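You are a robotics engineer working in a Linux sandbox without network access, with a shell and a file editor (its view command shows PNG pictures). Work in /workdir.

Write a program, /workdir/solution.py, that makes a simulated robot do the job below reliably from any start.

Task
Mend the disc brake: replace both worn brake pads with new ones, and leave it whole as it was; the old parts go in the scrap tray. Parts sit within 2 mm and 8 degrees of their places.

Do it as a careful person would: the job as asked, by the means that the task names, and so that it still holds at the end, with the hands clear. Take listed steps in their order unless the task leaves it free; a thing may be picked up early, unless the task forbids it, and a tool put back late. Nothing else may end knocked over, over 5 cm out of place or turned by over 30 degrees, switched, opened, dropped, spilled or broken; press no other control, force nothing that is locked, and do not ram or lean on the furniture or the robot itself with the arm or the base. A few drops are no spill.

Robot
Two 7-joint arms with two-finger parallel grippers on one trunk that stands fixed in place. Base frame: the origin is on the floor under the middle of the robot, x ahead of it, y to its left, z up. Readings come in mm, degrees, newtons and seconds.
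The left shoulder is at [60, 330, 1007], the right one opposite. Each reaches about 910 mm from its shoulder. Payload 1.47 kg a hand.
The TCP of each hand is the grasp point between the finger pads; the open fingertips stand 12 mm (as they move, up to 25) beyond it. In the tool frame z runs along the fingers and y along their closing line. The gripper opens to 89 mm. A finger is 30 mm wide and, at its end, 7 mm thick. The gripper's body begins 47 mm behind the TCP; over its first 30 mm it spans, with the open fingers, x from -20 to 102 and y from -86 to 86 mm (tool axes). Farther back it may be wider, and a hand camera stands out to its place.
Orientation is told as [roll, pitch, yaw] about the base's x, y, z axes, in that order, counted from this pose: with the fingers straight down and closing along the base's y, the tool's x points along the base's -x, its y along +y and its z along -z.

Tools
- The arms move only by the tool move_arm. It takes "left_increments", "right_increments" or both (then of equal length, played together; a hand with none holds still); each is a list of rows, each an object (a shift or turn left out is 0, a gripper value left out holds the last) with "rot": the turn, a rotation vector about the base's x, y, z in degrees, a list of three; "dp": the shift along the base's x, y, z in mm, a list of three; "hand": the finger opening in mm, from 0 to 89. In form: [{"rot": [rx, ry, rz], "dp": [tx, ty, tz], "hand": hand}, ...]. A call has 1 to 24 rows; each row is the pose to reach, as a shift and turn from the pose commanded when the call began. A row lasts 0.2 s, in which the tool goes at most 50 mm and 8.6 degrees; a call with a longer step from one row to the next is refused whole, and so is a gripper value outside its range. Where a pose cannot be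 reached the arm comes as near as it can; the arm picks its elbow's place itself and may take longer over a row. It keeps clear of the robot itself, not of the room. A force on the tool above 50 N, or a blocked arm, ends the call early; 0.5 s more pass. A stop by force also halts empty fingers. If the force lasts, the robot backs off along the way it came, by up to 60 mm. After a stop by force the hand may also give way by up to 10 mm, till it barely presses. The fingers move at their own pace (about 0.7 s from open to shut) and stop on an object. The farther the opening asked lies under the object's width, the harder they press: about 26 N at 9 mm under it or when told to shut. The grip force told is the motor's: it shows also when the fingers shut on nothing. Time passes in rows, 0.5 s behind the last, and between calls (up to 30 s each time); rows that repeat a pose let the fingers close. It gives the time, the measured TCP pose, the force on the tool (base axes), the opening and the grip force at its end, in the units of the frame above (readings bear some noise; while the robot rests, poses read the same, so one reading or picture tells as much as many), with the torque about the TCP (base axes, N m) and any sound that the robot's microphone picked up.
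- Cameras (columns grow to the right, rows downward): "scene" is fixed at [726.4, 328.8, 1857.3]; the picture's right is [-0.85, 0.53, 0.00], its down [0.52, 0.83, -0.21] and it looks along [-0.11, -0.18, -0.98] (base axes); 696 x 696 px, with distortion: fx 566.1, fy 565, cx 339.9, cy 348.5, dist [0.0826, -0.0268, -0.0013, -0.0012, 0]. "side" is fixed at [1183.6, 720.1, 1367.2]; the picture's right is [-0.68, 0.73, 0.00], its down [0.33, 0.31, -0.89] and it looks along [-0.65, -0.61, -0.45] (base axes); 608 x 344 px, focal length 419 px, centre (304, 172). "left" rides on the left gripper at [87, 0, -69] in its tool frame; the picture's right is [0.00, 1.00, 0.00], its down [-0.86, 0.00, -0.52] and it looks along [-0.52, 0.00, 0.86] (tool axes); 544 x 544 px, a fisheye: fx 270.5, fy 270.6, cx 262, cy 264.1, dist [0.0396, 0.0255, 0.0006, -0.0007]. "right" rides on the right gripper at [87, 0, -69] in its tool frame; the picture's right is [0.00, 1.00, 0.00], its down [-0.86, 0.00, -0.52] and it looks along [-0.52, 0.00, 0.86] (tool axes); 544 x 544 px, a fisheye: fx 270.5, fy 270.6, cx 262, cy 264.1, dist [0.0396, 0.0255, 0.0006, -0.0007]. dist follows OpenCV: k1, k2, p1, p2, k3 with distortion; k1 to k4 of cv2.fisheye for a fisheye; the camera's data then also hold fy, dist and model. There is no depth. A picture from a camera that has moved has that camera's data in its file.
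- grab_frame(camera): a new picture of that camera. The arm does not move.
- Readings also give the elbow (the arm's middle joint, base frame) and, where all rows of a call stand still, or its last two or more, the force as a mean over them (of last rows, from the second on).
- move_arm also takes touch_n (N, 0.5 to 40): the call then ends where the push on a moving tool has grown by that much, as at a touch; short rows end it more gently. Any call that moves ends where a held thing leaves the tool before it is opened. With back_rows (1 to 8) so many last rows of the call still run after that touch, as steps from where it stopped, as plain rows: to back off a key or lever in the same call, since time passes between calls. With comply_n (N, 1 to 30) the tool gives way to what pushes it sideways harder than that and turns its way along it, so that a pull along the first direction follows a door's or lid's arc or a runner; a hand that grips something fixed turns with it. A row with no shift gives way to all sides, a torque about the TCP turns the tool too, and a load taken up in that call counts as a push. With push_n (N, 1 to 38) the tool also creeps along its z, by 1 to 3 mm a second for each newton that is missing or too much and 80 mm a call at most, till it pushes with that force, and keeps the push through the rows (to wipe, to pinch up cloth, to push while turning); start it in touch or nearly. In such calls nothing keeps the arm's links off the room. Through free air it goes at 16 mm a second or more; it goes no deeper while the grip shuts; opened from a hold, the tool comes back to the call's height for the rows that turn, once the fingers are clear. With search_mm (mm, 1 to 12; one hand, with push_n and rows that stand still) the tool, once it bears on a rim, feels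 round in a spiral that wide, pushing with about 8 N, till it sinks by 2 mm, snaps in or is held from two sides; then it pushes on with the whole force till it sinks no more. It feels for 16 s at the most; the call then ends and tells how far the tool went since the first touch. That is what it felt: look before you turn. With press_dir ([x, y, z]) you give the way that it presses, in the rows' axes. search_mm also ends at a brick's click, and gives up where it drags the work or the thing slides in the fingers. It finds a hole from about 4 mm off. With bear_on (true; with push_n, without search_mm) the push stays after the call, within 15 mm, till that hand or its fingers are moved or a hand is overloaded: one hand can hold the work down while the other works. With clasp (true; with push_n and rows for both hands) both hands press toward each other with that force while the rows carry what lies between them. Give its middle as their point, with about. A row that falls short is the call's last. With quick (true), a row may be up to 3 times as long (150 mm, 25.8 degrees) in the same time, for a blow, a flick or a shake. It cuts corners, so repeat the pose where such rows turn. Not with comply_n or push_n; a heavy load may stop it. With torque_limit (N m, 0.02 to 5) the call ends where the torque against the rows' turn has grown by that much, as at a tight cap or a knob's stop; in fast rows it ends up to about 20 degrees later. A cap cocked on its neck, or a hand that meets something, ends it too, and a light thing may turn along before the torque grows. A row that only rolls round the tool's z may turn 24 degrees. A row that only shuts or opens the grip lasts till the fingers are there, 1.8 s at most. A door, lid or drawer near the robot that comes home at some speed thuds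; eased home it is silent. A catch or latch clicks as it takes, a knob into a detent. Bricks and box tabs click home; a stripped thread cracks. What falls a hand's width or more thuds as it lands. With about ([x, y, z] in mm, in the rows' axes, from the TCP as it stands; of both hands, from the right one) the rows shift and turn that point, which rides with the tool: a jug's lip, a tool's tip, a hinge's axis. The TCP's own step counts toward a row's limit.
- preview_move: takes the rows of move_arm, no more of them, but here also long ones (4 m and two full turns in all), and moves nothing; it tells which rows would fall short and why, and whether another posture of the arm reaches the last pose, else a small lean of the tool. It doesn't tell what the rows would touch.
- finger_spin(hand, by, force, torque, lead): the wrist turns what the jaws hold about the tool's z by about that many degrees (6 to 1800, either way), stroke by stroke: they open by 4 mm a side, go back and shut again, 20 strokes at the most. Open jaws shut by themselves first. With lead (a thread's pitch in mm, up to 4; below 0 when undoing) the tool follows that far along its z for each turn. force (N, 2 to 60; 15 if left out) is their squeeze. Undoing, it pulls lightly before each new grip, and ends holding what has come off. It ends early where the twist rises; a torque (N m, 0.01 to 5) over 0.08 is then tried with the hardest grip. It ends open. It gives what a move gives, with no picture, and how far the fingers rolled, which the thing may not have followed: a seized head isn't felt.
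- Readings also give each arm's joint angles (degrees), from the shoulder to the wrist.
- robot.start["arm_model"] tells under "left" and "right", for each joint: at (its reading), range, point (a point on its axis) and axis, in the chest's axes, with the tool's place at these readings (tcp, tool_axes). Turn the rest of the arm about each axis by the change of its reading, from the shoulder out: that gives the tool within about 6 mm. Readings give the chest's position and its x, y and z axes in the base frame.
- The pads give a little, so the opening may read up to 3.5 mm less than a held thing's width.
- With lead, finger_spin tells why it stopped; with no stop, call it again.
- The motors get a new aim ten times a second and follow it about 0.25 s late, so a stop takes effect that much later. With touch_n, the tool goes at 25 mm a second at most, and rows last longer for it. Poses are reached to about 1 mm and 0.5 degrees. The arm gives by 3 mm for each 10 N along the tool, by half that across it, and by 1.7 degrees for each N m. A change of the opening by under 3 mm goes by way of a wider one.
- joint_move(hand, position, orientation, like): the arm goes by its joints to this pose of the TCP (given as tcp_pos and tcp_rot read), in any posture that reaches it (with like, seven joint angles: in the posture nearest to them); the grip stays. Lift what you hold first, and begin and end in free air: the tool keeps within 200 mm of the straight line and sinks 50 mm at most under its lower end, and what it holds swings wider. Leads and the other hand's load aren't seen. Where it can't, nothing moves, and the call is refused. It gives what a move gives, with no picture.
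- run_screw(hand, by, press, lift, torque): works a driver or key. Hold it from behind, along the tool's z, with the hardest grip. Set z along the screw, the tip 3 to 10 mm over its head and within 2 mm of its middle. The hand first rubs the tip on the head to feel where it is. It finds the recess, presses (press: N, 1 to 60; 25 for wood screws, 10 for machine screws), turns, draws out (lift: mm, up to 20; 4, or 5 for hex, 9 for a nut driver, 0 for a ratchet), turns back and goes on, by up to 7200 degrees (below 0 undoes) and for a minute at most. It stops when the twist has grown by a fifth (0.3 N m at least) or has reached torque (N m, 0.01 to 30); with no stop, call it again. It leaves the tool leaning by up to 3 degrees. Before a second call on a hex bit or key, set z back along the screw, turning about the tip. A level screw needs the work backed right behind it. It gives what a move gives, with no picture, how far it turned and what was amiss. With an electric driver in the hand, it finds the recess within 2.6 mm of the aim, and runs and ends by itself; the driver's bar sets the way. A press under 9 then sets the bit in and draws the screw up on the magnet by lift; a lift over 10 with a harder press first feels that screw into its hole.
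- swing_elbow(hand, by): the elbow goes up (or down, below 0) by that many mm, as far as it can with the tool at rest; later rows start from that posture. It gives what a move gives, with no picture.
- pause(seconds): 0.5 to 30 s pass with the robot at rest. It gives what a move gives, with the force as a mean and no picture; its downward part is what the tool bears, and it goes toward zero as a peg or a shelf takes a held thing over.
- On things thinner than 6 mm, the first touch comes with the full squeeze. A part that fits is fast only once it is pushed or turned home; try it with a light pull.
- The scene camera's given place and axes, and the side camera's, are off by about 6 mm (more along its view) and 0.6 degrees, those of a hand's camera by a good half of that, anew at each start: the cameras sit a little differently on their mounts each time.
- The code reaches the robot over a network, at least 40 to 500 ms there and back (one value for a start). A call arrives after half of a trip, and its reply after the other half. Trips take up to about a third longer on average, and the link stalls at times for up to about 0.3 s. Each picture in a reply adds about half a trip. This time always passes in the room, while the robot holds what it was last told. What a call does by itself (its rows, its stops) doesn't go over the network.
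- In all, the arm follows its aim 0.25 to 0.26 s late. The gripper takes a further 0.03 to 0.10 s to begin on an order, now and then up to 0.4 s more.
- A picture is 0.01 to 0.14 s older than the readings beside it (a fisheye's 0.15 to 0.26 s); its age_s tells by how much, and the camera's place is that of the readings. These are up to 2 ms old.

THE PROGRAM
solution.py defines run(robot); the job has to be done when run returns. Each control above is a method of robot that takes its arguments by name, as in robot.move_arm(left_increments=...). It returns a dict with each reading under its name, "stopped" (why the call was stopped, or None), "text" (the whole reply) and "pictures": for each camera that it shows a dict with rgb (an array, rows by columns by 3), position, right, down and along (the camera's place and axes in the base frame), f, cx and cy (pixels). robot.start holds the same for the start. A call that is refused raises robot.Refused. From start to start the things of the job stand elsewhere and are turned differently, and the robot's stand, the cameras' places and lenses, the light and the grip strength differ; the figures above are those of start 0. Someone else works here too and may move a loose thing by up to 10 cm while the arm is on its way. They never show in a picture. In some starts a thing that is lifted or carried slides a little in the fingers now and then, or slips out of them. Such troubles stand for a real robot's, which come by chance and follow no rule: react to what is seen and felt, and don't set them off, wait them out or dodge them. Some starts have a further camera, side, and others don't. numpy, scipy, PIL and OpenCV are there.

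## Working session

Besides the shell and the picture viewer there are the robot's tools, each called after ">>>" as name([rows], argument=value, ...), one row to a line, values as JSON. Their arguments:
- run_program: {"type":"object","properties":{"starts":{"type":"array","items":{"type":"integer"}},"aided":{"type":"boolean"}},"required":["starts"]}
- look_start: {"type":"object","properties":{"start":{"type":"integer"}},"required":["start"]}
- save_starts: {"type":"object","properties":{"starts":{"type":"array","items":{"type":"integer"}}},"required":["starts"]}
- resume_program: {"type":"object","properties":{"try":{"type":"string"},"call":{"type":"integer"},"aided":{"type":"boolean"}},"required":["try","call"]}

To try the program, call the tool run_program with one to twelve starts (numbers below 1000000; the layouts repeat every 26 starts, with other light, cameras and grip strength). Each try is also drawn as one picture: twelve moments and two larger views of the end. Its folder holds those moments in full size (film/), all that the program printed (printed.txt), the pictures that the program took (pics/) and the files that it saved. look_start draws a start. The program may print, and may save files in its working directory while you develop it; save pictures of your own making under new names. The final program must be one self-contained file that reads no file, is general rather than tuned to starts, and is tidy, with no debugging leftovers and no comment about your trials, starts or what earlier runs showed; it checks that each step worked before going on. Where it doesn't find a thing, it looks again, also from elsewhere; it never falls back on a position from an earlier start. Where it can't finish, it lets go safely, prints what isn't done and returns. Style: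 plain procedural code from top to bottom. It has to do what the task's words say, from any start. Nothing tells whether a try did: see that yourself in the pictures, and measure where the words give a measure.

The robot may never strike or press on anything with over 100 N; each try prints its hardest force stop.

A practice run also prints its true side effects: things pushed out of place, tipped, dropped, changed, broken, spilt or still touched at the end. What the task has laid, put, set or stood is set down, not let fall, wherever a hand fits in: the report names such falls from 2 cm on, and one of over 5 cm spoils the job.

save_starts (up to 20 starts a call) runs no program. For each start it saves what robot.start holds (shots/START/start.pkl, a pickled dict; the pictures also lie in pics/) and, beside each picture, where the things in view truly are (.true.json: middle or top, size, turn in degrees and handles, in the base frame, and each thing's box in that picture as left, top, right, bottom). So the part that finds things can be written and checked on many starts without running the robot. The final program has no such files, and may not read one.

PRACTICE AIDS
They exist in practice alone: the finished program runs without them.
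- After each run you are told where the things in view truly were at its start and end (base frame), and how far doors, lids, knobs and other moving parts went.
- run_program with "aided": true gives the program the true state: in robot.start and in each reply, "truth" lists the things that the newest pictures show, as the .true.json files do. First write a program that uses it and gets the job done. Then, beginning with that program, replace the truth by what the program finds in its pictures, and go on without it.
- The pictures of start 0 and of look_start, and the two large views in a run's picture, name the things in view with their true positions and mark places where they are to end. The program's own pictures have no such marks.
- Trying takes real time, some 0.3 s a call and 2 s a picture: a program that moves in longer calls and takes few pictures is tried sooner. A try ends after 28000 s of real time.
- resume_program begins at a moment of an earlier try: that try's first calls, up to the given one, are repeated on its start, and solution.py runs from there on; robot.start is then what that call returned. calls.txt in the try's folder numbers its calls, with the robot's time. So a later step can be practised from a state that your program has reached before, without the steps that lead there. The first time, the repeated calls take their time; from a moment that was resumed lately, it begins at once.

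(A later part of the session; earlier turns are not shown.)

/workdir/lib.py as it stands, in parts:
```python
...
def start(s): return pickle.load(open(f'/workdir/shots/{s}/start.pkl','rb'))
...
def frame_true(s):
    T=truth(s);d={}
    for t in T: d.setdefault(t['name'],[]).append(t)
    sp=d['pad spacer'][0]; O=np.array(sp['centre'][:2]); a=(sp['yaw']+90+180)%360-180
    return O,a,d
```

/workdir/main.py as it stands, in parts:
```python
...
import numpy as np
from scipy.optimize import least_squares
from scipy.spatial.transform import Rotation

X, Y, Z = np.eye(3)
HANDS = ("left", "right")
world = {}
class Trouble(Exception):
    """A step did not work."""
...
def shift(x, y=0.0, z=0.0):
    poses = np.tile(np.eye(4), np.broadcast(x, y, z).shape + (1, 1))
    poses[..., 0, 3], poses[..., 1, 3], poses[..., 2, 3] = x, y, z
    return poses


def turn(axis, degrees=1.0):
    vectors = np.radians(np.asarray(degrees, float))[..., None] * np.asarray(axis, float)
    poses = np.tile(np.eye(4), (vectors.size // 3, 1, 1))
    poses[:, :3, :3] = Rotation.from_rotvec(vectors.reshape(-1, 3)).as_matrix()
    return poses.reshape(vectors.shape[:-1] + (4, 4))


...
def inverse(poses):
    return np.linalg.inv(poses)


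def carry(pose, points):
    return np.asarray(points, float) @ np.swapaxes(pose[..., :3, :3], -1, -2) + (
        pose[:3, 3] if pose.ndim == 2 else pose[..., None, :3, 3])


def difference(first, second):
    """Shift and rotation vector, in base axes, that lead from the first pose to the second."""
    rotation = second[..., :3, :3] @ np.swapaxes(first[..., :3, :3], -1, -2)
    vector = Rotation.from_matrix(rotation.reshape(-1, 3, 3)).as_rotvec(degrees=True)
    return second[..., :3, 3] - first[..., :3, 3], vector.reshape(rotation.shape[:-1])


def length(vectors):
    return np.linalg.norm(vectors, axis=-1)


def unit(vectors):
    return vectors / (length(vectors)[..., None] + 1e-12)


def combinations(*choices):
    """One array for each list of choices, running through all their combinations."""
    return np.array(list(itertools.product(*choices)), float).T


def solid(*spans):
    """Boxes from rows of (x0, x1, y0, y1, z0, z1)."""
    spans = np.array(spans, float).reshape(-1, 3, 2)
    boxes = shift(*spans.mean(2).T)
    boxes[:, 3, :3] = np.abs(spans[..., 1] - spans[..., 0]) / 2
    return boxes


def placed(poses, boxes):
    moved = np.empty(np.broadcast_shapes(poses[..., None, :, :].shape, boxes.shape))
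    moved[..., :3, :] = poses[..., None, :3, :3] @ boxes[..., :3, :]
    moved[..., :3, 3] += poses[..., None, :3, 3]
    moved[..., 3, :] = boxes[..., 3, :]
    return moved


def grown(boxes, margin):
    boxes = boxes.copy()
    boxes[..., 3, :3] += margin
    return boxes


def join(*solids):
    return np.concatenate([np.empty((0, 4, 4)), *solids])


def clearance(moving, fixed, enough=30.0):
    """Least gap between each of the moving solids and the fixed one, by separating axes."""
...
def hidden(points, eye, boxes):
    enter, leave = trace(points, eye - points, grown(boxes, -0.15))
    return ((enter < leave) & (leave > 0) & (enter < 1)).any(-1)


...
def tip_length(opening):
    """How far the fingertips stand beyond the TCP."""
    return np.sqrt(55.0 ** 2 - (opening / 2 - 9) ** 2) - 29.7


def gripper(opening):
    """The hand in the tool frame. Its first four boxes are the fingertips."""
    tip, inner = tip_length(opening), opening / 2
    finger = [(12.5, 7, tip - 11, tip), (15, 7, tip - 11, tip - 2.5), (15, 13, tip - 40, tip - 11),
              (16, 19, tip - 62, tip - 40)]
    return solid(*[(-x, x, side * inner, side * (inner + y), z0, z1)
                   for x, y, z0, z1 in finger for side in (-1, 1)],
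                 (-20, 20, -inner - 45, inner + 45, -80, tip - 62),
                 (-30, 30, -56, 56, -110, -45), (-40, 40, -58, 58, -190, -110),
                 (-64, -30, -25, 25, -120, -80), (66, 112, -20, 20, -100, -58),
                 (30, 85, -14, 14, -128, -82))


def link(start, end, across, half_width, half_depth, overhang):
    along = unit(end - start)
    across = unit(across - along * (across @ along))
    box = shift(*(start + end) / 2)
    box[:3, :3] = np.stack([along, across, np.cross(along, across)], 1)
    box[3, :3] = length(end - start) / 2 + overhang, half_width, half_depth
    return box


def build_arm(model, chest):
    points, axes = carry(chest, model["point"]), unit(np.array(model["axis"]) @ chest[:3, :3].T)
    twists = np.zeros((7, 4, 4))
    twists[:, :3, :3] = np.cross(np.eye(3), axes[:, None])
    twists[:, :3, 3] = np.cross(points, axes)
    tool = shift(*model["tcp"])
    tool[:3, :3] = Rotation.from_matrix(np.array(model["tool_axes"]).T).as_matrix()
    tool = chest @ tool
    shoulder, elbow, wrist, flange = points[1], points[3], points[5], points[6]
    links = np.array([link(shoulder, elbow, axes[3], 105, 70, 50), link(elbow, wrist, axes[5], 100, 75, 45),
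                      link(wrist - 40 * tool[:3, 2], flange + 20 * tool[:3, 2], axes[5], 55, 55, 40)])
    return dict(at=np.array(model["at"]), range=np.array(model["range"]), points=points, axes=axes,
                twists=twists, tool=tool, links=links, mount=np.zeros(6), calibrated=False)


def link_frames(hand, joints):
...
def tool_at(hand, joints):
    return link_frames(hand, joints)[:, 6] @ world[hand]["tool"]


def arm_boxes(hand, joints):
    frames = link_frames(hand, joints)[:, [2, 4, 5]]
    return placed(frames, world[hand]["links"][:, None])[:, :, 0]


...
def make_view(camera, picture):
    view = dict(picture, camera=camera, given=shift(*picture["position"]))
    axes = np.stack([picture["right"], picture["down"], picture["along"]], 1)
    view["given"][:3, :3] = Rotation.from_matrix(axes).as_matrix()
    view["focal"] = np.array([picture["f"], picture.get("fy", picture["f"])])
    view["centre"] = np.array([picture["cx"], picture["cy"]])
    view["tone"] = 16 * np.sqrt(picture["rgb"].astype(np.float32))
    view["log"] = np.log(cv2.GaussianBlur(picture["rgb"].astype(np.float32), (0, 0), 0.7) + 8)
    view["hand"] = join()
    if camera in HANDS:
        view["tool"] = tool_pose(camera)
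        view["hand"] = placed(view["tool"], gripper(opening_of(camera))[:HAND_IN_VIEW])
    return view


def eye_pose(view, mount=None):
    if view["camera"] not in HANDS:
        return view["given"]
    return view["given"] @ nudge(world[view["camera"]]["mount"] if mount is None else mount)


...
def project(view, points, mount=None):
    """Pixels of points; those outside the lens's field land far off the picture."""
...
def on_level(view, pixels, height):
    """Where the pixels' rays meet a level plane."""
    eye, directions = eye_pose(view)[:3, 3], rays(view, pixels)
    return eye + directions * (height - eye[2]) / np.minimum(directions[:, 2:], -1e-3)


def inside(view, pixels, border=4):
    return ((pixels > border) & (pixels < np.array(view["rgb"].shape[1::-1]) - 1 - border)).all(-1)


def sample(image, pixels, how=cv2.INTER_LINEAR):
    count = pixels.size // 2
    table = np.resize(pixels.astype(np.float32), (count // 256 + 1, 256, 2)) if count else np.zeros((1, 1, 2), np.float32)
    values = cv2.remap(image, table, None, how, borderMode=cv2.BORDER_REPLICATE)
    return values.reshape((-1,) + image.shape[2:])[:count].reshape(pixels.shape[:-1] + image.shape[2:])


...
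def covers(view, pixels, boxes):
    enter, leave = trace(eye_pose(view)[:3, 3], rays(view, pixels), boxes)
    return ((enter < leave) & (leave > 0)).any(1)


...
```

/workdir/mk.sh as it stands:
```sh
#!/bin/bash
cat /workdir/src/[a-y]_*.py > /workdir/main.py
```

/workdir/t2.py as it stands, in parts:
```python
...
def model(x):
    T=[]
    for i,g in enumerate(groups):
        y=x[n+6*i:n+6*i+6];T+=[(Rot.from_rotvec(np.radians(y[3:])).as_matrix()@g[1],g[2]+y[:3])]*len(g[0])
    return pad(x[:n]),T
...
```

View /workdir/v/a.png

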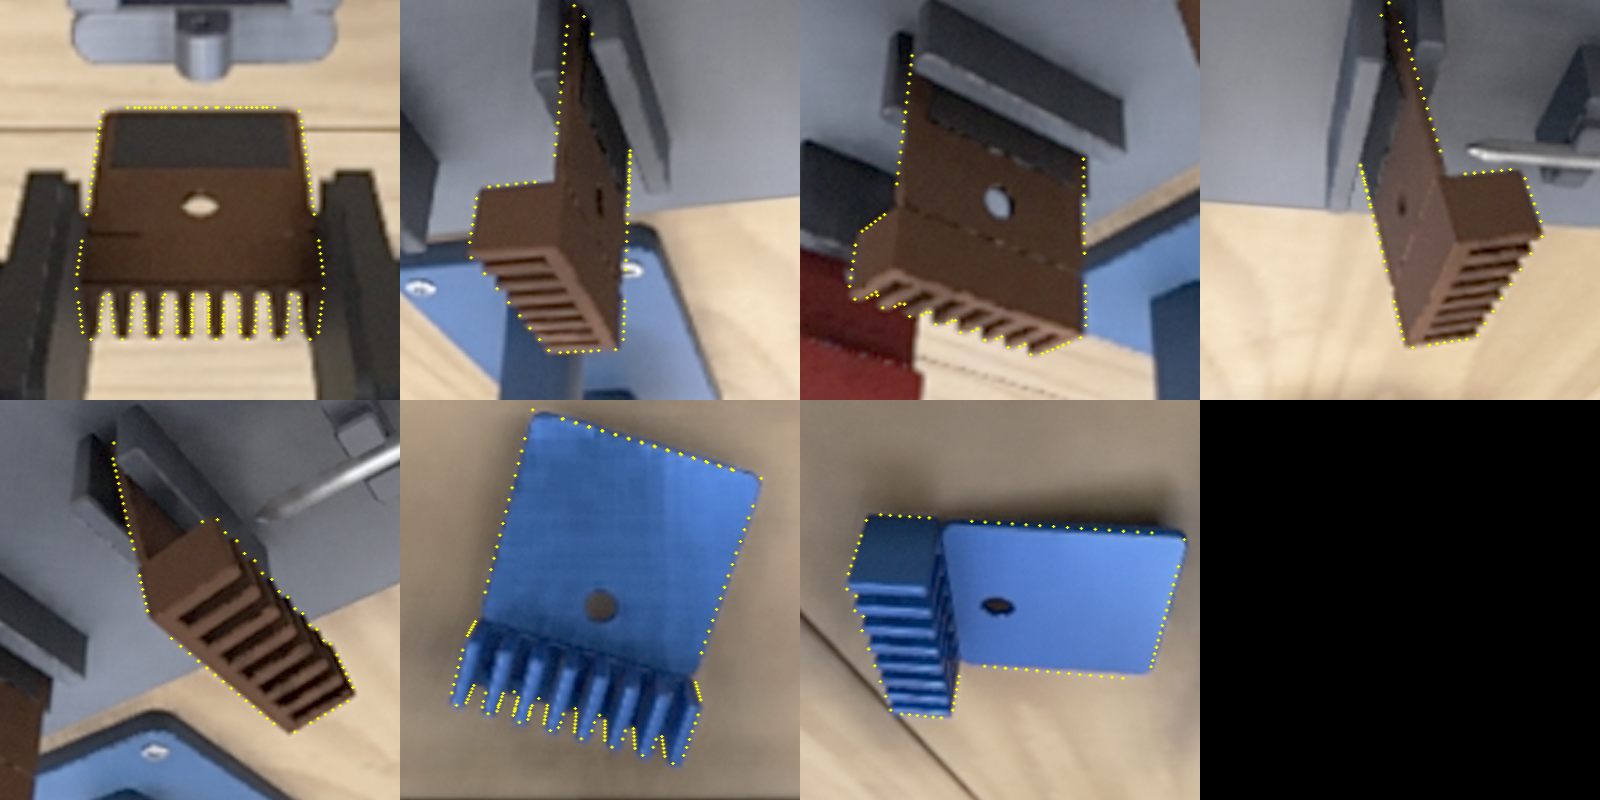

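```bash
cd /workdir; cat > src/b_shapes.py <<'E'

# ---------------------------------------------------------------- what the things look like
# The brake's x is the way the pin goes in. Each part is gripped across its y.

def rod(start, end, radius):
    return join(*placed(turn(X, [0, 45, 90, 135]), solid((start, end, -radius, radius, -0.41 * radius, 0.41 * radius))))


def spots(spacing, *spans):
    """Points spread evenly through the spans."""
    points = []
    for span in np.array(spans, float).reshape(-1, 3, 2):
        counts = np.maximum(np.round((span[:, 1] - span[:, 0]) / spacing), 1)
        points.append(combinations(*[low + (np.arange(n) + 0.5) / n * (high - low) for (low, high), n in zip(span, counts)]).T)
    return np.concatenate(points)


def pattern(*patches):
    """Points and their colours from pairs of a colour and its points."""
    return (np.concatenate([points for _, points in patches]),
            np.concatenate([np.tile(np.log(np.array(colour) + 8.0), (len(points), 1)) for colour, points in patches]))


def around(x, y, width):
    return [(-x - width, x + width, y, y + width, 0, 0), (-x - width, x + width, -y - width, -y, 0, 0),
            (x, x + width, -y, y, 0, 0), (-x - width, -x, -y, y, 0, 0)]


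BENCH_HEIGHT = 820.0
TALLEST = 275.0
WOOD, GREY, RED, NAVY = (190, 155, 110), (100, 100, 105), (210, 50, 45), (55, 75, 115)
YELLOW, GREEN, PAPER = (195, 150, 30), (35, 85, 30), (195, 180, 160)

BRAKE = solid((-35, 35, -65, 65, 0, 8), (-8.5, 8.5, 31.5, 48.5, 8, 70), (-8.5, 8.5, -48.5, -31.5, 8, 70),
              (6.5, 20.5, -27.5, 27.5, 63, 88), (-20.5, -6.5, -27.5, 27.5, 63, 88),
              (-9, 9, 17.5, 50, 63, 88), (-9, 9, -50, -17.5, 63, 88),
              (6.5, 18, -5.7, 5.7, 88, 101), (-18, -6.5, -5.7, 5.7, 88, 101))
RACK = solid((-154, 24, -44, 44, 0, 8),
             (-90, -86, -19.5, 19.5, 8, 19), (-81.2, -77.2, -19.5, 19.5, 8, 23.2),
             (-46, -42, -19.5, 19.5, 8, 19), (-37.2, -33.2, -19.5, 19.5, 8, 23.2),
             (-1, 3, -17.6, 17.6, 8, 27), (6.6, 10.6, -17.6, 17.6, 8, 27),
             (-142, -136.3, -11.7, 11.7, 8, 15.4), (-142, -136.3, 6.3, 11.7, 15, 18.2), (-142, -136.3, -11.7, -6.3, 15, 18.2),
             (-120, -114.3, -11.7, 11.7, 8, 19), (-120, -114.3, 2.4, 8, 19, 22.4), (-120, -114.3, -8, -2.4, 19, 22.4))
RACK_BESIDE_BRAKE = shift(0.0, -125.0)
BOLTS = {"brake": combinations((-27, 27), (-57, 57), [8.3]).T, "rack": combinations((-147, 17), (-37, 37), [8.3]).T}
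TRAY = solid((-55, 55, -40, 40, 0, 4), (-55, 55, 37, 40, 0, 30), (-55, 55, -40, -37, 0, 30),
             (52, 55, -40, 40, 0, 30), (-55, -52, -40, 40, 0, 30))
BOARD = shift(0.0, 0.0, 3.0) @ turn(X, -30)
LEAFLET = join(placed(BOARD, solid((-218, 218, -8, 14, 0, 312))), solid((-215, 215, -5, 198, 0, 5), (-160, 160, 110, 198, 0, 190)))
BOTTLE = solid((-48, 48, -48, 48, 0, 160), (-66, 66, -66, 66, 160, 230))
TRUNK = solid((-130, 140, -420, 420, -400, -262), (-80, 20, -45, 45, -262, 600))

BRAKE_PATTERN = pattern(
    (RED, spots(6, (-6, 6, -13, 13, 126, 126))),
    (NAVY, spots(10, (-33, -13, -62, 62, 8, 8), (13, 33, -62, 62, 8, 8))),
    (GREY, spots(20, (-150, 20, -165, -85, 8, 8))),
    (WOOD, spots(15, (-55, -40, -75, 85, 0, 0), (40, 55, -75, 85, 0, 0), (-40, 40, 70, 85, 0, 0),
                 (-160, -55, -76, -61, 0, 0), (-160, 45, -190, -175, 0, 0), (30, 45, -175, -75, 0, 0), (-175, -160, -175, -75, 0, 0))))
TRAY_PATTERN = pattern((YELLOW, spots(10, (-52, 52, -37, 37, 4, 4), *np.array(around(50, 35, 4)) + [0, 0, 0, 0, 28, 28])),
                       (WOOD, spots(10, *around(60, 45, 12))))
BOTTLE_PATTERN = pattern((GREEN, spots(12, (-18, 18, -18, 18, 10, 150))), (WOOD, spots(25, *around(50, 50, 25))))
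DRAWINGS = [(-190, -78, 160, 200), (-168, -100, 200, 250), (-52, 52, 20, 55), (-32, 32, 55, 122), (72, 195, 30, 97),
            (-35, 35, 150, 175), (-20, 20, 175, 232), (100, 168, 148, 172), (113, 155, 172, 232),
            (-175, -95, 20, 48), (-160, -108, 48, 100)]
SHEET = spots(16, (-208, 208, 0, 0, 0, 296))
INK = np.array([(SHEET[:, 0] > a) & (SHEET[:, 0] < b) & (SHEET[:, 2] > c) & (SHEET[:, 2] < d) for a, b, c, d in DRAWINGS])
LEAFLET_PATTERN = pattern(((35, 42, 58), carry(BOARD, SHEET[INK[:5].any(0)])), ((105, 105, 108), carry(BOARD, SHEET[INK[5:].any(0)])),
                          (PAPER, carry(BOARD, SHEET[~INK.any(0)])))

E
cat > src/f_find.py <<'E'

# ---------------------------------------------------------------- finding the fixtures

def tints(logs):
    """Redness, blueness and, with less weight, brightness of log colours."""
    return logs @ np.array([[1, 0, 0], [-1, -1, 0.4], [0, 1, 0]], np.float32)


def colour_map(view, colour):
    """How surely, from 0 to 1, each pixel has this colour."""
    red, green, blue = np.moveaxis(view["log"], 2, 0)
    lead = {"red": np.minimum(red - green - 0.62, red - blue - 0.55),
            "yellow": np.minimum(green - blue - 0.75, 0.5 - np.abs(red - green - 0.1)),
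            "green": np.minimum(green - red - 0.2, green - blue - 0.15),
            "blue": blue - red - 0.4}[colour]
    return np.clip(0.5 + lead / 0.3, 0, 1)


def colour_patches(view, colour, height, smallest, largest):
    """Middles of the patches of this colour, taken to be at this height, whose size in mm² fits."""
    _, _, stats, middles = cv2.connectedComponentsWithStats(np.uint8(colour_map(view, colour) > 0.5))
    if len(middles) < 2:
        return np.empty((0, 3))
    points = on_level(view, middles[1:], height)
    areas = stats[1:, 4] * (length(points - eye_pose(view)[:3, 3]) / view["f"]) ** 2
    return points[(areas > smallest) & (areas < largest) & (length(points[:, :2]) < 1300)]


def standing(places):
    """Poses on the bench from rows of x, y and yaw."""
    places = np.asarray(places, float)
    return shift(places[..., 0], places[..., 1], world["bench"]) @ turn(Z, places[..., 2])


def likeness(views, marks, poses, face=None):
    """How well each pose of a colour pattern agrees with the views: the correlations, summed."""
    points, expected = carry(poses, marks[0]), tints(marks[1])
    total = np.zeros(len(poses))
    for view in views:
        pixels = project(view, points)
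        weights = inside(view, pixels)[..., None]
        count = weights.sum(1, keepdims=True) + 1e-6
        seen, meant = ((values - (values * weights).sum(1, keepdims=True) / count) * weights
                       for values in (tints(sample(view["log"], pixels)), expected))
        spread = ((seen ** 2).sum((1, 2)) + 0.02 * count.ravel()) * ((expected - expected.mean(0)) ** 2).sum()
        score = np.maximum((seen * meant).sum((1, 2)), 0) / np.sqrt(spread)
        if face is not None:
            score *= (unit(eye_pose(view)[:3, 3] - points.mean(1)) * (poses[:, :3, :3] @ face)).sum(1) > 0.1
        total += score ** 3
    return total ** (1 / 3)


def best_place(views, marks, places, step, face=None):
    """The place (x, y, yaw), at or near one of those given, at which the pattern fits best; and how well."""
    if not len(places):
        return None, 0.0
    moves = combinations((0, -1, 1), (0, -1, 1), (0, -1, 1)).T * step
    for keep, scale in ((8, 1), (6, 0.6), (4, 0.6), (2, 0.3), (1, 0.3), (1, 0.15), (1, 0)):
        scores = np.concatenate([likeness(views, marks, standing(some), face)
                                 for some in np.array_split(places, len(places) // 500 + 1)])
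        order = np.argsort(-scores)[:keep]
        best, places = places[order[0]], np.unique((places[order, None] + scale * moves).reshape(-1, 3), axis=0)
    return best, scores.max()


def places_from_colour(views, colour, height, sizes, yaws):
    points = np.concatenate([colour_patches(view, colour, world["bench"] + height, *sizes) for view in views])
    return np.array([(x, y, yaw) for x, y, _ in points for yaw in yaws])


def find_brake(views):
    places = places_from_colour(views, "red", 122, (60, 1500), range(-180, 180, 8))
    place, score = best_place(views, BRAKE_PATTERN, places, (6, 6, 4))
    return (standing(place), score) if score > 0.6 else (None, score)


def find_tray(views):
    places = places_from_colour(views, "yellow", 18, (1500, 20000), range(0, 180, 10))
    place, score = best_place(views, TRAY_PATTERN, places, (12, 12, 6))
    return (standing(place), score) if score > 0.6 else (None, score)


def find_bottle(views):
    places = np.concatenate([places_from_colour(views, "green", height, (800, 15000), [0]).reshape(-1, 3) for height in (40, 80, 120)])
    place, score = best_place(views, BOTTLE_PATTERN, places, (15, 15, 0))
    return (standing(place), score) if score > 0.6 else (None, score)


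def find_leaflet(views):
    brake = world["brake"]
    x, y, yaw = combinations(range(-300, 301, 20), range(200, 601, 20), range(-120, -59, 8))
    places = np.c_[carry(brake, np.c_[x, y, 0 * x])[:, :2], yaw + np.degrees(np.arctan2(brake[1, 0], brake[0, 0]))]
    place, score = best_place(views, LEAFLET_PATTERN, places, (12, 12, 4), face=-BOARD[:3, 1])
    return (standing(place), score) if score > 0.45 else (None, score)

E
cat > src/d_move.py <<'E'

# ---------------------------------------------------------------- moving

DOWNWARD = np.diag([-1.0, 1.0, -1.0, 1.0])
HAND_IN_VIEW = 8


def tool_pose(hand):
    pose = shift(*world["readings"][hand + "_tcp_pos"])
    pose[:3, :3] = Rotation.from_euler("xyz", world["readings"][hand + "_tcp_rot"], degrees=True).as_matrix()
    return pose @ DOWNWARD


def opening_of(hand):
    return world["readings"][hand + "_gripper_width"]

E
./mk.sh; cat >> dev.py <<'E'
def boot(s):
    st=start(s);W=M.world;W.clear();W['readings']=st;W['bench']=820.
    chest=M.shift(*st['chest position']);chest[:3,:3]=np.array(st['chest axes']).T;W['chest']=chest
    for h in M.HANDS: W[h]=M.build_arm(st['arm_model'][h],chest)
    return st
def yawof(T): return np.degrees(np.arctan2(T[1,0],T[0,0]))
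def wrap(a,p=360): return (a+p/2)%p-p/2
def alltruth(s):
    d={}
    for k in (s%26,s%26+26):
        if k<46:
            for n,v in frame_true(k)[2].items():
                if len(v)>len(d.get(n,[])): d[n]=v
    return d
E
cat > t3.py <<'E'
from dev import *
from main import *
import time
for s in range(46):
    st=boot(s);O,a,_=frame_true(s);d=alltruth(s);t0=time.time()
    V=[make_view(k,p) for k,p in st['pictures'].items()]
    B,sc=find_brake(V)
    if B is None: print(s,'no brake',sc);continue
    world['brake']=B;out=f'{s} brake {B[:2,3]-O} {wrap(yawof(B)-a):.1f} {sc:.2f} '
    Bt=standing([*O,a])
    for n,f,k,per in (('tray',find_tray,'scrap tray',180),('bot',find_bottle,'spray bottle',1),('leaf',find_leaflet,'leaflet',360)):
        T,sc=f(V)
        if T is None: out+=f'| {n} NONE {sc:.2f} ';continue
        if n=='leaf': T=T@shift(0,96.5)
        if k in d: out+=f'| {n} {np.round(T[:2,3]-d[k][0]["centre"][:2])} {wrap(yawof(T)-d[k][0]["yaw"],per):.0f} {sc:.2f} '
        else: out+=f'| {n} at {np.round((inverse(Bt)@T)[:2,3])} {wrap(yawof(T)-a):.0f} {sc:.2f} '
    print(out,round(time.time()-t0,1),flush=True)
E
OMP_NUM_THREADS=1 python3 t3.py
```

```text
0 brake [-9.39 -5.26] 0.0 1.04 | tray [ 0. -1.] 0 1.03 | bot [ 3. 31.] 0 0.68 | leaf [13. -1.] 1 0.59  2.5
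1 brake [-4.86  2.31] -179.6 1.02 | tray [ 3. -4.] 0 0.95 | bot [-14.  27.] 0 0.77 | leaf NONE 0.26  2.4
2 brake [-11.62  -0.01] 2.0 1.07 | tray at [-124.  136.] 90 0.91 | bot [24. 15.] 0 0.82 | leaf at [ 48. 347.] -84 0.59  2.3
3 brake [-7.21 -1.78] 1.6 1.17 | tray at [106.  15.] -173 0.90 | bot [-1. -1.] 0 0.78 | leaf at [  8. 363.] -77 0.77  2.4
4 brake [-1.59  1.57] 3.0 1.03 | tray [-1. -2.] 0 0.95 | bot [ 20. -10.] 0 0.62 | leaf at [ 33. 338.] -100 0.61  2.4
5 brake [-7.05 -4.6 ] -0.4 0.98 | tray at [-84.  43.] -147 0.88 | bot [14. -3.] 0 0.76 | leaf at [ 13. 359.] -71 0.75  2.4
6 brake [-5.82  1.25] -0.6 1.06 | tray [1. 3.] -0 0.98 | bot at [ 206. -137.] 0 0.66 | leaf [-4. 11.] 2 0.77  2.5
7 brake [-4.48  1.47] -3.4 1.14 | tray [-2.  2.] 0 0.99 | bot at [ 214. -132.] 0 0.84 | leaf [-1.  5.] 0 0.86  2.6
8 brake [-6.26 -2.73] 2.8 1.22 | tray [15.  3.] 88 0.72 | bot at [ 211. -144.] 0 0.60 | leaf [-4. -3.] -1 0.72  2.5
9 brake [-8.01  0.03] -1.0 1.11 | tray [-11.   8.] 0 0.87 | bot at [ 206. -129.] 0 0.70 | leaf at [ 73. 364.] -79 0.68  2.4
10 brake [-8.69 -0.12] -0.6 1.27 | tray [-9. -5.] -0 0.98 | bot [ 8. 28.] 0 0.84 | leaf at [ 86. 358.] -85 0.85  2.5
11 brake [-1.23 -0.71] 10.0 0.96 | tray [-10.   3.] 0 0.88 | bot [15. 12.] 0 0.75 | leaf at [ 35. 323.] -96 0.70  2.6
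12 brake [ 3.32 -0.35] 0.6 1.08 | tray [10.  2.] 1 0.88 | bot at [ 230. -139.] 0 0.72 | leaf [6. 9.] -0 0.82  2.4
13 brake [-4.27 -3.08] 1.0 1.13 | tray [1. 5.] -0 0.95 | bot [6. 1.] 0 0.66 | leaf [ 1. -0.] 0 0.88  2.4
14 brake [ 0.55 -6.85] 1.6 1.02 | tray [ 13. -15.] 3 0.83 | bot at [ 226. -150.] 0 0.79 | leaf [ 6. -9.] -1 0.75  2.4
15 brake [-10.15   3.96] 0.6 1.02 | tray [-5. -4.] 0 0.90 | bot [-9. 22.] 0 0.69 | leaf [ 9. -8.] 1 0.71  2.4
16 brake [1.89 7.15] 0.6 0.92 | tray [4. 1.] 0 0.97 | bot [ 7. 14.] 0 0.83 | leaf [ 4. -0.] -1 0.70  2.5
17 brake [ 4.19 -4.42] -0.6 1.13 | tray [ 6. -8.] 2 1.02 | bot [-1. 15.] 0 0.86 | leaf [ 4. -5.] 0 0.84  2.3
18 brake [-1.64 -6.4 ] 1.8 1.09 | tray [ 3. -6.] -0 0.97 | bot at [ 210. -139.] 0 0.75 | leaf at [ 78. 311.] -81 0.73  2.3
19 brake [ 0.7 -2.2] 0.4 1.11 | tray at [-113.  142.] 89 0.95 | bot [ 13. -11.] 0 0.79 | leaf at [ 89. 313.] -77 0.78  2.3
20 brake [-4.32 -1.17] 1.2 1.00 | tray [ 1. -5.] -2 0.91 | bot [ 4. 18.] 0 0.73 | leaf [2. 1.] 0 0.74  2.4
21 brake [ 6.74 -0.36] 1.4 1.11 | tray at [-119.   29.] 110 0.90 | bot [0. 2.] 0 0.65 | leaf at [ 18. 393.] -70 0.73  2.5
22 brake [-6.69  1.4 ] 1.8 1.09 | tray [16. 10.] 0 0.94 | bot [14. 16.] 0 0.61 | leaf at [ -8. 356.] -67 0.73  2.5
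23 brake [-1.93 -1.91] 9.0 0.89 | tray at [91. 34.] 88 0.82 | bot [16.  1.] 0 0.84 | leaf at [ 48. 379.] -91 0.73  2.4
24 brake [-3.41  1.12] 2.0 1.07 | tray [-20.  19.] -1 0.85 | bot [ 4. 50.] 0 0.72 | leaf at [ 44. 390.] -76 0.71  2.4
25 brake [-4.21  2.78] -4.0 1.06 | tray [-5. -1.] 0 0.91 | bot at [ 210. -125.] 0 0.72 | leaf at [ 67. 386.] -87 0.75  2.5
26 brake [-2.36  8.94] 4.0 1.10 | tray [3. 2.] 0 0.95 | bot [-7. 33.] 0 0.74 | leaf [ 0. 15.] -0 0.71  2.5
27 brake [2.5  3.84] -175.4 0.94 | tray [ 2. -1.] -0 0.98 | bot [-18.  42.] 0 0.75 | leaf NONE 0.31  2.5
28 brake [ 0.   -3.45] 3.0 1.05 | tray at [-102.  137.] -90 0.98 | bot [17. -3.] 0 0.77 | leaf at [ 59. 348.] -86 0.76  2.5
29 brake [ 3.62 -0.64] 2.4 1.03 | tray at [108.  28.] -172 0.91 | bot [14. -4.] 0 0.70 | leaf at [ -0. 380.] -75 0.79  2.5
30 brake [-0.19  1.3 ] 0.2 1.09 | tray [2. 1.] -0 0.92 | bot [ -54. -305.] 0 0.79 | leaf at [ 29. 355.] -100 0.63  2.6
31 brake [-8.59 -2.03] 1.0 0.99 | tray at [-114.   47.] -147 0.91 | bot [32. 26.] 0 0.73 | leaf at [ -1. 361.] -71 0.77  2.5
32 brake [-4.48  1.52] -0.6 1.13 | tray [-5.  5.] 0 1.09 | bot NONE 0.60 | leaf [-5.  7.] 0 0.71  2.5
33 brake [-5.35 -1.2 ] -1.8 1.25 | tray [-5. -3.] -0 0.93 | bot at [ 200. -122.] 0 0.82 | leaf [-4. -3.] 0 0.83  2.5
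34 brake [-6.   -1.26] 0.6 1.14 | tray [-2. -5.] 1 0.84 | bot at [ 204. -126.] 0 0.63 | leaf [-4.  4.] -1 0.86  2.4
35 brake [-4.69  5.65] -1.2 1.10 | tray [0. 8.] 0 0.93 | bot at [ 208. -121.] 0 0.79 | leaf at [ 77. 370.] -77 0.78  2.4
36 brake [-2.53 -2.01] -2.0 1.17 | tray [ 2. -1.] -1 0.90 | bot [17. -2.] 0 0.73 | leaf at [ 93. 365.] -82 0.85  2.4
37 brake [-3.01 -3.88] 174.6 0.96 | tray [-2. -1.] 0 0.97 | bot NONE 0.55 | leaf NONE 0.29  2.4
38 brake [-1.14 -0.05] 2.8 1.04 | tray [ 0. -1.] 3 0.84 | bot at [ 218. -124.] 0 0.68 | leaf [-3.  7.] 0 0.80  2.4
39 brake [-8.28 -4.06] -0.6 1.14 | tray [-0. -7.] 0 1.00 | bot [ 1. 24.] 0 0.68 | leaf [-4. -1.] 0 0.84  2.4
40 brake [ -7.62 -11.  ] 0.6 1.07 | tray [ -9. -13.] 1 0.90 | bot at [ 220. -138.] 0 0.69 | leaf [-12. -13.] -1 0.70  2.4
41 brake [-0.85 -3.36] 1.8 1.18 | tray [-5. -5.] -0 0.94 | bot [-18.  23.] 0 0.75 | leaf [ 4. -8.] -1 0.86  2.4
42 brake [-3.27 -5.83] -5.2 1.18 | tray [ 4. -1.] -0 1.05 | bot [-2. 15.] 0 0.73 | leaf [-1.  0.] 0 0.72  2.3
43 brake [-1.18 -2.28] 3.4 1.06 | tray [-1. -3.] -0 0.95 | bot [36. -5.] 0 0.77 | leaf [2. 1.] 1 0.72  2.4
44 brake [-1.4 -3.2] 2.4 1.01 | tray [10.  1.] -0 1.01 | bot at [ 224. -140.] 0 0.73 | leaf at [ 86. 323.] -81 0.70  2.3
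45 brake [ 4.49 -0.64] 2.8 1.07 | tray at [-108.  146.] 90 0.89 | bot [12.  4.] 0 0.72 | leaf at [ 88. 307.] -77 0.68  2.3
```

```bash
cd /workdir; python3 - <<'E'
s=open('src/c_arm.py').read()
a=s.index('def gripper(');b=s.index('def link(')
s=s[:a]+'''def gripper(opening, widest=0.0):
    """The hand in the tool frame, with the room that the fingers sweep when they open to widest."""
    tip, inner, outer = tip_length(opening), opening / 2, max(opening, widest) / 2
    finger = [(12.5, 7, tip - 11, tip), (15, 7, tip - 11, tip - 2.5), (15, 13, tip - 40, tip - 11),
              (16, 19, tip - 62, tip - 40)]
    return solid(*[(-x, x, side * inner, side * (outer + y), z0, z1) for x, y, z0, z1 in finger for side in (-1, 1)],
                 (-22, 22, -outer - 47, outer + 47, -80, tip - 62), (-32, 32, -58, 58, -110, -43),
                 (-42, 42, -60, 60, -190, -110), (-66, -30, -27, 27, -122, -78),
                 (64, 114, -22, 22, -102, -56), (30, 85, -16, 16, -130, -80))


'''+s[b:]
s=s.replace('''    return dict(at=np.array(model["at"]), range=np.array(model["range"]), points=points, axes=axes,
''','''    limits = np.array(model["range"]) + [10, -10]
    limits[3] = 37, 160
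    return dict(at=np.array(model["at"]), limits=limits, points=points, axes=axes,
''')
s+='''
def solve(hand, targets, joints, steps, level_elbow=0):
    """Joint angles for the targets, by least change from those given, and whether each is reached within limits.

    During the first level_elbow steps the elbow is drawn up over the line from shoulder to wrist.
    """
    arm, joints = world[hand], np.array(joints, float)
    for step in range(steps + 1):
        frames = link_frames(hand, joints)
        tools = frames[:, 6] @ arm["tool"]
        offset, twist = difference(tools, targets)
        error = np.hstack([offset, 200 * np.radians(twist)])
        if step == steps:
            break
        axes = (frames[..., :3, :3] @ arm["axes"][..., None])[..., 0]
        points = (frames[..., :3, :3] @ arm["points"][..., None])[..., 0] + frames[..., :3, 3]
        rates = np.concatenate([np.cross(axes, tools[:, None, :3, 3] - points), 200 * axes], 2)
        wish = -np.radians(joints) * np.eye(7)[2] * (step < level_elbow)
        error -= (wish[..., None] * rates).sum(1)
        gram = np.swapaxes(rates, 1, 2) @ rates + 60 * np.eye(6)
        change = np.degrees(wish + (rates @ np.linalg.solve(gram, error[..., None]))[..., 0])
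        joints += change * np.minimum(1, 25 / (np.abs(change).max(1, keepdims=True) + 1e-9))
        if step < level_elbow:
            joints[:, 6] = (joints[:, 6] + 180) % 360 - 180
    return joints, (length(error) < 0.5) & (limit_margin(hand, joints) > 0)


def limit_margin(hand, joints):
    low, high = world[hand]["limits"].T
    return np.minimum(joints - low, high - joints).min(1)


def postures(hand, targets):
    """The elbow-up posture for each tool pose, and whether there is one."""
    arm = world[hand]
    to_wrist = carry(targets, [[0, 0, -247]])[:, 0] - arm["points"][0]
    joints = np.tile([0.0, 10, 0, 90, 0, 70, 0], (len(targets), 1))
    joints[:, 0] = np.degrees(np.arctan2(to_wrist[:, 1], to_wrist[:, 0])) * np.sign(arm["axes"][0, 2])
    frames = link_frames(hand, joints)[:, 6]
    joints[:, 6] = (difference(frames @ arm["tool"], targets)[1] * (frames[:, :3, :3] @ arm["axes"][6])).sum(1)
    joints, reached = solve(hand, targets, joints, 16, level_elbow=12)
    return joints, reached & (np.abs(joints[:, 2]) < 45) & (np.abs(joints[:, 4]) < 130)


def arm_clearance(hand, joints, load, fixed, enough=30.0):
    """Least gap between the fixed solid and the arm with the load, which is given in the tool frame."""
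    return clearance(np.concatenate([arm_boxes(hand, joints), placed(tool_at(hand, joints), load)], 1), fixed, enough)

'''
open('src/c_arm.py','w').write(s)
s=open('src/a_geometry.py').read()
s=s.replace("from scipy.optimize import least_squares\n","from scipy.optimize import least_squares\nfrom scipy.sparse.csgraph import dijkstra\n")
open('src/a_geometry.py','w').write(s)
s=open('src/e_pictures.py').read()
s=s.replace('''    view["hand"] = join()
    if camera in HANDS:
        view["tool"] = tool_pose(camera)
        view["hand"] = placed(view["tool"], gripper(opening_of(camera))[:HAND_IN_VIEW])
    return view
''','''    view["robot"] = join(*[placed(tool_pose(hand), gripper(opening_of(hand))[:9]) if hand == camera else whole_arm(hand)
                           for hand in HANDS])
    rows, columns = picture["rgb"].shape[:2]
    grid = combinations(range(2, rows, 4), range(2, columns, 4)).T[:, ::-1]
    free = ~covers(view, grid, view["robot"]).reshape(len(range(2, rows, 4)), -1)
    view["free"] = cv2.resize(np.uint8(free), (columns, rows), interpolation=cv2.INTER_NEAREST)
    return view


def take_picture(camera):
    return make_view(camera, world["robot"].grab_frame(camera=camera)["pictures"][camera])
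''').replace('view["hand"]','view["robot"]')
open('src/e_pictures.py','w').write(s)
s=open('src/f_find.py').read()
s=s.replace("weights = inside(view, pixels)[..., None]","weights = (inside(view, pixels) * sample(view[\"free\"], pixels))[..., None]")
s+='''
def find_bolt(view, point, reach):
    """Pixel of the bright bolt head within reach of the point, or None."""
    steps = np.arange(-3 * (reach + 5), 3 * (reach + 5) + 1) / 3
    x, y = np.meshgrid(steps, steps)
    pixels = project(view, point + np.stack([x, y, 0 * x], -1))
    patch = sample(view["rgb"].min(2).astype(np.float32), pixels, cv2.INTER_CUBIC)
    middle = slice(3 * reach, -3 * reach)
    disc = np.clip(5 - 1.5 * np.hypot(x, y)[middle, middle], 0, 1).astype(np.float32)
    scores = cv2.matchTemplate(patch, disc, cv2.TM_CCOEFF_NORMED)
    row, column = np.unravel_index(scores.argmax(), scores.shape)
    if scores[row, column] < 0.72 or min(row, column) == 0 or max(row, column) == 6 * reach:
        return None
    fine = [(after - before) / (4 * peak - 2 * before - 2 * after)
            for before, peak, after in (scores[row, column - 1:column + 2], scores[row - 1:row + 2, column])]
    pixel = project(view, point + np.append((np.array([column, row]) + fine) / 3 - reach, 0))
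    return pixel if inside(view, pixel, 12) else None


def calibrate(hand, views):
    """Fit the camera's mount and the places of brake and rack to the eight bolts. True if they agree."""
    def fixtures(values):
        return [world[name] @ shift(x, y, values[12]) @ turn(Z, yaw) for name, (x, y, yaw) in zip(BOLTS, values[6:12].reshape(2, 3))]

    def bolts(values):
        return np.concatenate([carry(pose, BOLTS[name]) for name, pose in zip(BOLTS, fixtures(values))])

    values = np.append(world[hand]["mount"], np.zeros(7))
    stiffness = np.r_[np.full(3, 0.03), np.full(3, 0.3), np.full(6, 0.01), 0.5]
    standing_there = join(*[placed(world[name], boxes) for name, boxes in (("brake", BRAKE), ("rack", RACK))])
    for reach in (12, 6, 2):
        points, found = bolts(values), []
        for view in views:
            shown = ~hidden(points, eye_pose(view)[:3, 3], join(view["robot"], standing_there))
            found += [(view, k, find_bolt(view, points[k], reach)) for k in np.nonzero(shown)[0]]
        found = [entry for entry in found if entry[2] is not None]

        def misses(trial):
            heads = bolts(trial)
            return np.concatenate([project(view, heads[k], trial[:6]) - pixel for view, k, pixel in found] + [stiffness * trial])

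        result = least_squares(misses, values, loss="soft_l1" if reach > 6 else "cauchy", f_scale=reach / 5)
        values = result.x
        world[hand]["mount"] = values[:6]
    met = np.array([k for _, k, _ in found], int)[length(result.fun[:-13].reshape(-1, 2)) < 0.9]
    print("CAL", len(found), len(met), np.median(np.abs(result.fun[:-13])).round(3), values.round(2))
    if min((met < 4).sum(), (met >= 4).sum()) < 8 or len(set(met)) < 6:
        return False
    world["brake"], world["rack"] = fixtures(values)
    world["bench"] = world["brake"][2, 3]
    return True

'''
open('src/f_find.py','w').write(s)
s=open('src/d_move.py').read().replace("HAND_IN_VIEW = 8\n","FREE_AIR = 10.0\n")
s+='''
def joints_of(hand):
    return np.array(world["readings"][hand + "_joint angles"], float)


def whole_arm(hand):
    return join(arm_boxes(hand, joints_of(hand)[None])[0], placed(tool_pose(hand), gripper(opening_of(hand))))


def part_boxes(name):
    return PARTS[name]["boxes"]


def surroundings(without=()):
    """Everything that is known to be on the bench, and the bench itself."""
    things = [placed(world[name], boxes) for name, boxes in FURNITURE.items()
              if world.get(name) is not None and name not in without]
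    things += [placed(pose, part_boxes(name)) for name, pose in world["parts"].items() if name not in without]
    top = world["bench"] + (0 if world["surveyed"] else TALLEST)
    return join(solid((-2000, 2000, -2000, 2000, 0, world["bench"]), (200, 2000, -2000, 2000, 0, top)), *things)


def obstacles(hand, without=()):
    other = HANDS[1 - HANDS.index(hand)]
    return join(surroundings(without), placed(world["chest"], TRUNK), grown(whole_arm(other), 25))


def load_of(hand):
    """The hand and what it holds, in the tool frame."""
    held = [placed(inverse(grasp), part_boxes(name)) for holder, name, grasp in world["held"] if holder == hand]
    return join(gripper(opening_of(hand)), *held)


def note(reply, hand, aim):
    """Keep a reply's readings and the pose that the hand is now told to hold. True if the move ran to its end."""
    world["readings"] = reply
    world[hand]["aim"] = tool_pose(hand) if reply["stopped"] else aim
    return not reply["stopped"]


def slide(hand, target, step=25.0, opening=None, rest=2, **options):
    """Move the tool straight to the target, step mm a row, and rest there. True if nothing stopped it."""
    while True:
        start = world[hand]["aim"]
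        offset, twist = difference(start, target)
        count = int(max(1, np.ceil(length(offset) / step), np.ceil(length(twist) / 5)))
        shares = (np.minimum(np.arange(1, count + rest + 1), count) / count)[:24]
        rows = [{"dp": (share * offset).tolist(), "rot": (share * twist).tolist()} for share in shares]
        if opening is not None:
            rows = [dict(row, hand=float(opening)) for row in rows]
        aim = shift(*start[:3, 3] + shares[-1] * offset) @ turn(shares[-1] * twist) @ shift(*-start[:3, 3]) @ start
        if not note(world["robot"].move_arm(**{hand + "_increments": rows}, **options), hand, aim):
            return False
        if shares[-1] == 1:
            return True


def set_opening(hand, opening):
    slide(hand, world[hand]["aim"], opening=opening, rest=1)


def hop_is_free(hand, start, end, load, fixed, margin):
    joints = np.linspace(start, end, int(np.abs(end - start) @ [0.9, 0.9, 0.5, 0.7, 0.4, 0.4, 0.2]) + 3)
    path = tool_at(hand, joints)[:, :3, 3]
    if length(path - np.linspace(path[0], path[-1], len(path))).max() > 120 or path[:, 2].min() < min(path[[0, -1], 2]) - 30:
        return False
    return all(arm_clearance(hand, some, load, fixed, margin + 1).min() >= margin for some in (joints[::5], joints))


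def route(hand, goal):
    """Postures that lead to the goal posture through free air, staying low; None if there are none."""
    start, load, fixed = joints_of(hand), load_of(hand), obstacles(hand)
    margin = min(FREE_AIR, arm_clearance(hand, np.array([start, goal]), load, fixed).min() - 1.5)
    share, rise, inward, sideways = combinations((0, 0.33, 0.67, 1), (0, 25, 55, 100, 160, 230, 300), (0, 90), (0, -90, 90))
    seeds = start + share[:, None] * (goal - start)
    tools = tool_at(hand, seeds)
    outward = unit((tools[:, :3, 3] - world[hand]["points"][0]) * [1, 1, 0])
    offsets = rise[:, None] * Z - inward[:, None] * outward + sideways[:, None] * np.cross(Z, outward)
    vias, reached = solve(hand, shift(*offsets.T) @ tools, seeds, 10)
    nodes = np.vstack([start, goal, vias[reached & (arm_clearance(hand, vias, load, fixed) > FREE_AIR + 3)]])
    places = tool_at(hand, nodes)[:, :3, 3]
    costs = length(places[:, None] - places) + np.abs(nodes[:, None] - nodes).max(2) / 2 + 60
    free = set()
    for _ in range(1500):
        before = dijkstra(costs, indices=1, return_predecessors=True)[1]
        if before[0] < 0:
            break
        path = [0]
        while path[-1] != 1:
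            path.append(before[path[-1]])
        for a, b in zip(path, path[1:]):
            if (a, b) not in free and not hop_is_free(hand, nodes[a], nodes[b], load, fixed, margin):
                costs[a, b] = costs[b, a] = np.inf
                break
            free.add((a, b))
        else:
            return nodes[path[1:]]
    return None


def travel(hand, goal, pose=None):
    """Bring the arm to the goal posture, whose tool pose may be given more exactly."""
    path = route(hand, goal)
    if path is None:
        raise Trouble("there is no free way for the %s arm" % hand)
    poses = tool_at(hand, path)
    if pose is not None:
        poses[-1] = pose
    for joints, aim in zip(path, poses):
        angles = Rotation.from_matrix((aim @ DOWNWARD)[:3, :3]).as_euler("xyz", degrees=True)
        try:
            reply = world["robot"].joint_move(hand=hand, position=aim[:3, 3].tolist(), orientation=angles.tolist(),
                                              like=joints.tolist())
        except world["robot"].Refused as refusal:
            raise Trouble("the %s arm refused a move: %s" % (hand, refusal))
        if not note(reply, hand, aim):
            raise Trouble("the %s arm was stopped on its way: %s" % (hand, reply["stopped"]))


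def stand_by(hand):
    """Bring the hand up beside its shoulder, out of the other's way."""
    side = np.sign(world[hand]["points"][0, 1])
    pose = shift(*world[hand]["points"][0] + [230, 110 * side, 0]) @ turn(Z, 60 * side) @ DOWNWARD
    pose[2, 3] = world["bench"] + TALLEST + 100
    travel(hand, postures(hand, pose[None])[0][0])

'''
open('src/d_move.py','w').write(s)
s=open('src/b_shapes.py').read()
s=s.replace("TRUNK =",'''FURNITURE = {"brake": BRAKE, "rack": RACK, "tray": TRAY, "leaflet": LEAFLET, "bottle": BOTTLE}
TRUNK =''')
s+='''

def pad(colour, lining):
    fins = [(0, 11.5, y - 1, y + 1, 32, 42) for y in np.linspace(-16, 16, 8)]
    plate, pad_lining = (0, 1.6, -17, 17, 0, 33), (-lining, 0, -14.5, 14.5, 0.5, 17.5)
    return dict(colour=colour, width=34.0, boxes=solid(plate, (0, 11.5, -17, 17, 32, 42), pad_lining),
                looks=grown(solid(plate, (0, 2.4, -17, 17, 32, 42), *fins), -0.15), grip=(0, 11.5, 0, 0, 32, 42))


SPACER = solid((-1.4, 1.4, -13, 13, 0, 39), (-7, 7, -14, 14, 38, 52))
PARTS = {"new pad 1": pad("blue", 2.4), "new pad 2": pad("blue", 2.4), "worn pad 1": pad("brown", 1.0), "worn pad 2": pad("brown", 1.0),
         "spacer": dict(colour="red", width=28.0, boxes=SPACER, looks=grown(SPACER, -0.15), grip=(-6, 6, 0, 0, 39, 51)),
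         "pin": dict(colour="yellow", width=11.0, boxes=solid((-12, 0, -5.5, 5.5, -5.5, 5.5), (0, 35, -2, 2, -2, 2)),
                     looks=join(rod(-11.8, 0, 5.2), rod(-1, 32, 1.9)), grip=(-12, 0, 0, 0, -2, 2))}
HOMES = {"worn pad 1": turn(Z, 180) @ shift(4.5, 0, 70), "worn pad 2": shift(4.5, 0, 70),
         "spacer": shift(0.0, 0, 74), "pin": shift(-17.5, 0, 95)}

'''
open('src/b_shapes.py','w').write(s)
E
cat > src/g_survey.py <<'E'

# ---------------------------------------------------------------- looking round

CAMERA_PLACE = np.array([87.0, 0.0, -69.0])


def angle_between(first, second):
    return np.degrees(np.arccos(np.clip((unit(first) * unit(second)).sum(-1), -1, 1)))


def look_at(hand, points, distances, earlier=(), without=()):
    """Picture the points from one of the distances, from a side unlike those of the earlier views."""
    middle = points.mean(0)
    yaw, lean, roll, aim, distance = combinations(range(0, 360, 20), (-40, -20, 0, 20, 40), (-25, 0, 25), (5, 28), distances)
    tools = shift(*middle) @ turn(Z, yaw) @ turn(Y, lean) @ turn(X, roll) @ DOWNWARD
    tools = tools @ shift(*-(CAMERA_PLACE + distance[:, None] * (turn(Y, -aim)[:, :3, 2])).T)
    fixed, load = obstacles(hand), load_of(hand)
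    tools = tools[clearance(placed(tools, load), fixed) > FREE_AIR + 6]
    joints, reached = postures(hand, tools)
    reached &= arm_clearance(hand, joints, load, fixed) > FREE_AIR + 6
    tools, joints = tools[reached], joints[reached]
    eyes = carry(tools, CAMERA_PLACE[None])[:, 0]
    in_the_way = surroundings(without) if world["surveyed"] else join()
    scores = 3 - 3 * hidden(points, eyes[:, None], in_the_way).mean(1) - length(eyes - middle) / min(distances)
    scores -= np.abs(joints - joints_of(hand)).max(1) / 400 + (angle_between(eyes - middle, Z) / 60) ** 4
    scores += np.minimum(limit_margin(hand, joints), 15) / 60
    scores += np.min([np.minimum(angle_between(eyes - middle, view["given"][:3, 3] - middle), 45) / 30
                      + np.minimum(length(difference(view["tool"], tools)[1]), 80) / 100 for view in earlier] or [0], 0)
    for choice in np.argsort(-scores)[:6]:
        if route(hand, joints[choice]) is not None:
            travel(hand, joints[choice])
            return picture_at_rest(hand)
    raise Trouble("the %s hand finds no place to look from" % hand)


def picture_at_rest(hand):
    world["readings"] = world["robot"].pause(seconds=0.5)
    return dict(take_picture(hand), tool=tool_pose(hand))


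def set_brake(pose):
    world["brake"], world["rack"] = pose, pose @ RACK_BESIDE_BRAKE
    world["parts"] = {name: pose @ home for name, home in HOMES.items()}


def bolt_points():
    return np.concatenate([carry(world[name], points) for name, points in BOLTS.items()])

E
./mk.sh
cat > tail_collect.py <<'E'


import pickle, time
def run(robot):
    np.set_printoptions(precision=2,suppress=True,linewidth=200)
    st=robot.start
    world.update(robot=robot,readings=st,bench=BENCH_HEIGHT,surveyed=False,parts={},held=[])
    chest=shift(*st['chest position']);chest[:3,:3]=Rotation.from_matrix(np.array(st['chest axes']).T).as_matrix();world['chest']=chest
    for h in HANDS:
        world[h]=build_arm(st['arm_model'][h],chest);world[h]['aim']=tool_pose(h)
    V=[make_view(k,p) for k,p in st['pictures'].items()]
    log=dict(start=V[:],truth=st.get('truth'))
    def dump():
        def slim(v): return {k:x for k,x in v.items() if k not in('tone','log')}
        out={k:([slim(v) for v in x] if k not in('truth',) else x) for k,x in log.items()}
        out['world']={k:v for k,v in world.items() if k not in('robot',)}
        out['world']['readings']={k:v for k,v in world['readings'].items() if k!='pictures'}
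        pickle.dump(out,open('log.pkl','wb'))
    try:
        for h in HANDS:
            up=world['bench']+TALLEST+60-world[h]['aim'][2,3]
            if up>0: slide(h,shift(0,0,up)@world[h]['aim'])
        B,sc=find_brake(V);print('brake',B[:3,3],sc);set_brake(B)
        cost={h:max(length(p-world[h]['points'][0]) for p in (B[:3,3],))-(15 if h=='right' else 0) for h in HANDS}
        hand=min(cost,key=cost.get); 
        if cost['right']<620: hand='right'
        other=HANDS[1-HANDS.index(hand)];print(cost,hand)
        stand_by(other)
        O=[take_picture('scene')]
        O.append(look_at(hand,bolt_points(),(420,480,540)))
        O.append(look_at(hand,carry(B,[[20,120,60]]),(420,480,540),O[1:]))
        log['over']=O
        B,sc=find_brake(V+O);set_brake(B);print('brake',B[:3,3],sc)
        for n,f in (('tray',find_tray),('bottle',find_bottle),('leaflet',find_leaflet)):
            world[n],sc=f(V+O);print(n,None if world[n] is None else (inverse(B)@world[n])[:3,3],sc)
        if world['leaflet'] is None or world['bottle'] is None: return
        world['surveyed']=True
        C=[];log['cal']=C
        for i in range(5): C.append(look_at(hand,bolt_points(),(210,260),C))
        B,sc=find_brake(C);set_brake(B);print('brake',B[:3,3],sc)
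        print(calibrate(hand,C),world['brake'][:3,3],(inverse(world['brake'])@world['rack'])[:3,3],np.degrees(np.arctan2(world['brake'][1,0],world['brake'][0,0])))
        s=st.get('truth');s=s['things'] if isinstance(s,dict) else s
        for i,t in enumerate([t for t in s if t['name']=='new brake pad']):
            P=[];log['pad%d'%i]=P
            pts=np.array(t['centre'])+combinations((-15,0,15),(-15,0,15),[6]).T
            for k in range(2): P.append(look_at(hand,pts,(130,170),P))
        stand_by(hand)
    finally: dump()
E
cat main.py tail_collect.py > solution.py; sed -i 's/v\[.hand.\]/v["robot"]/' dev.py; python3 -c "import solution"
```

```text
(no output)
```

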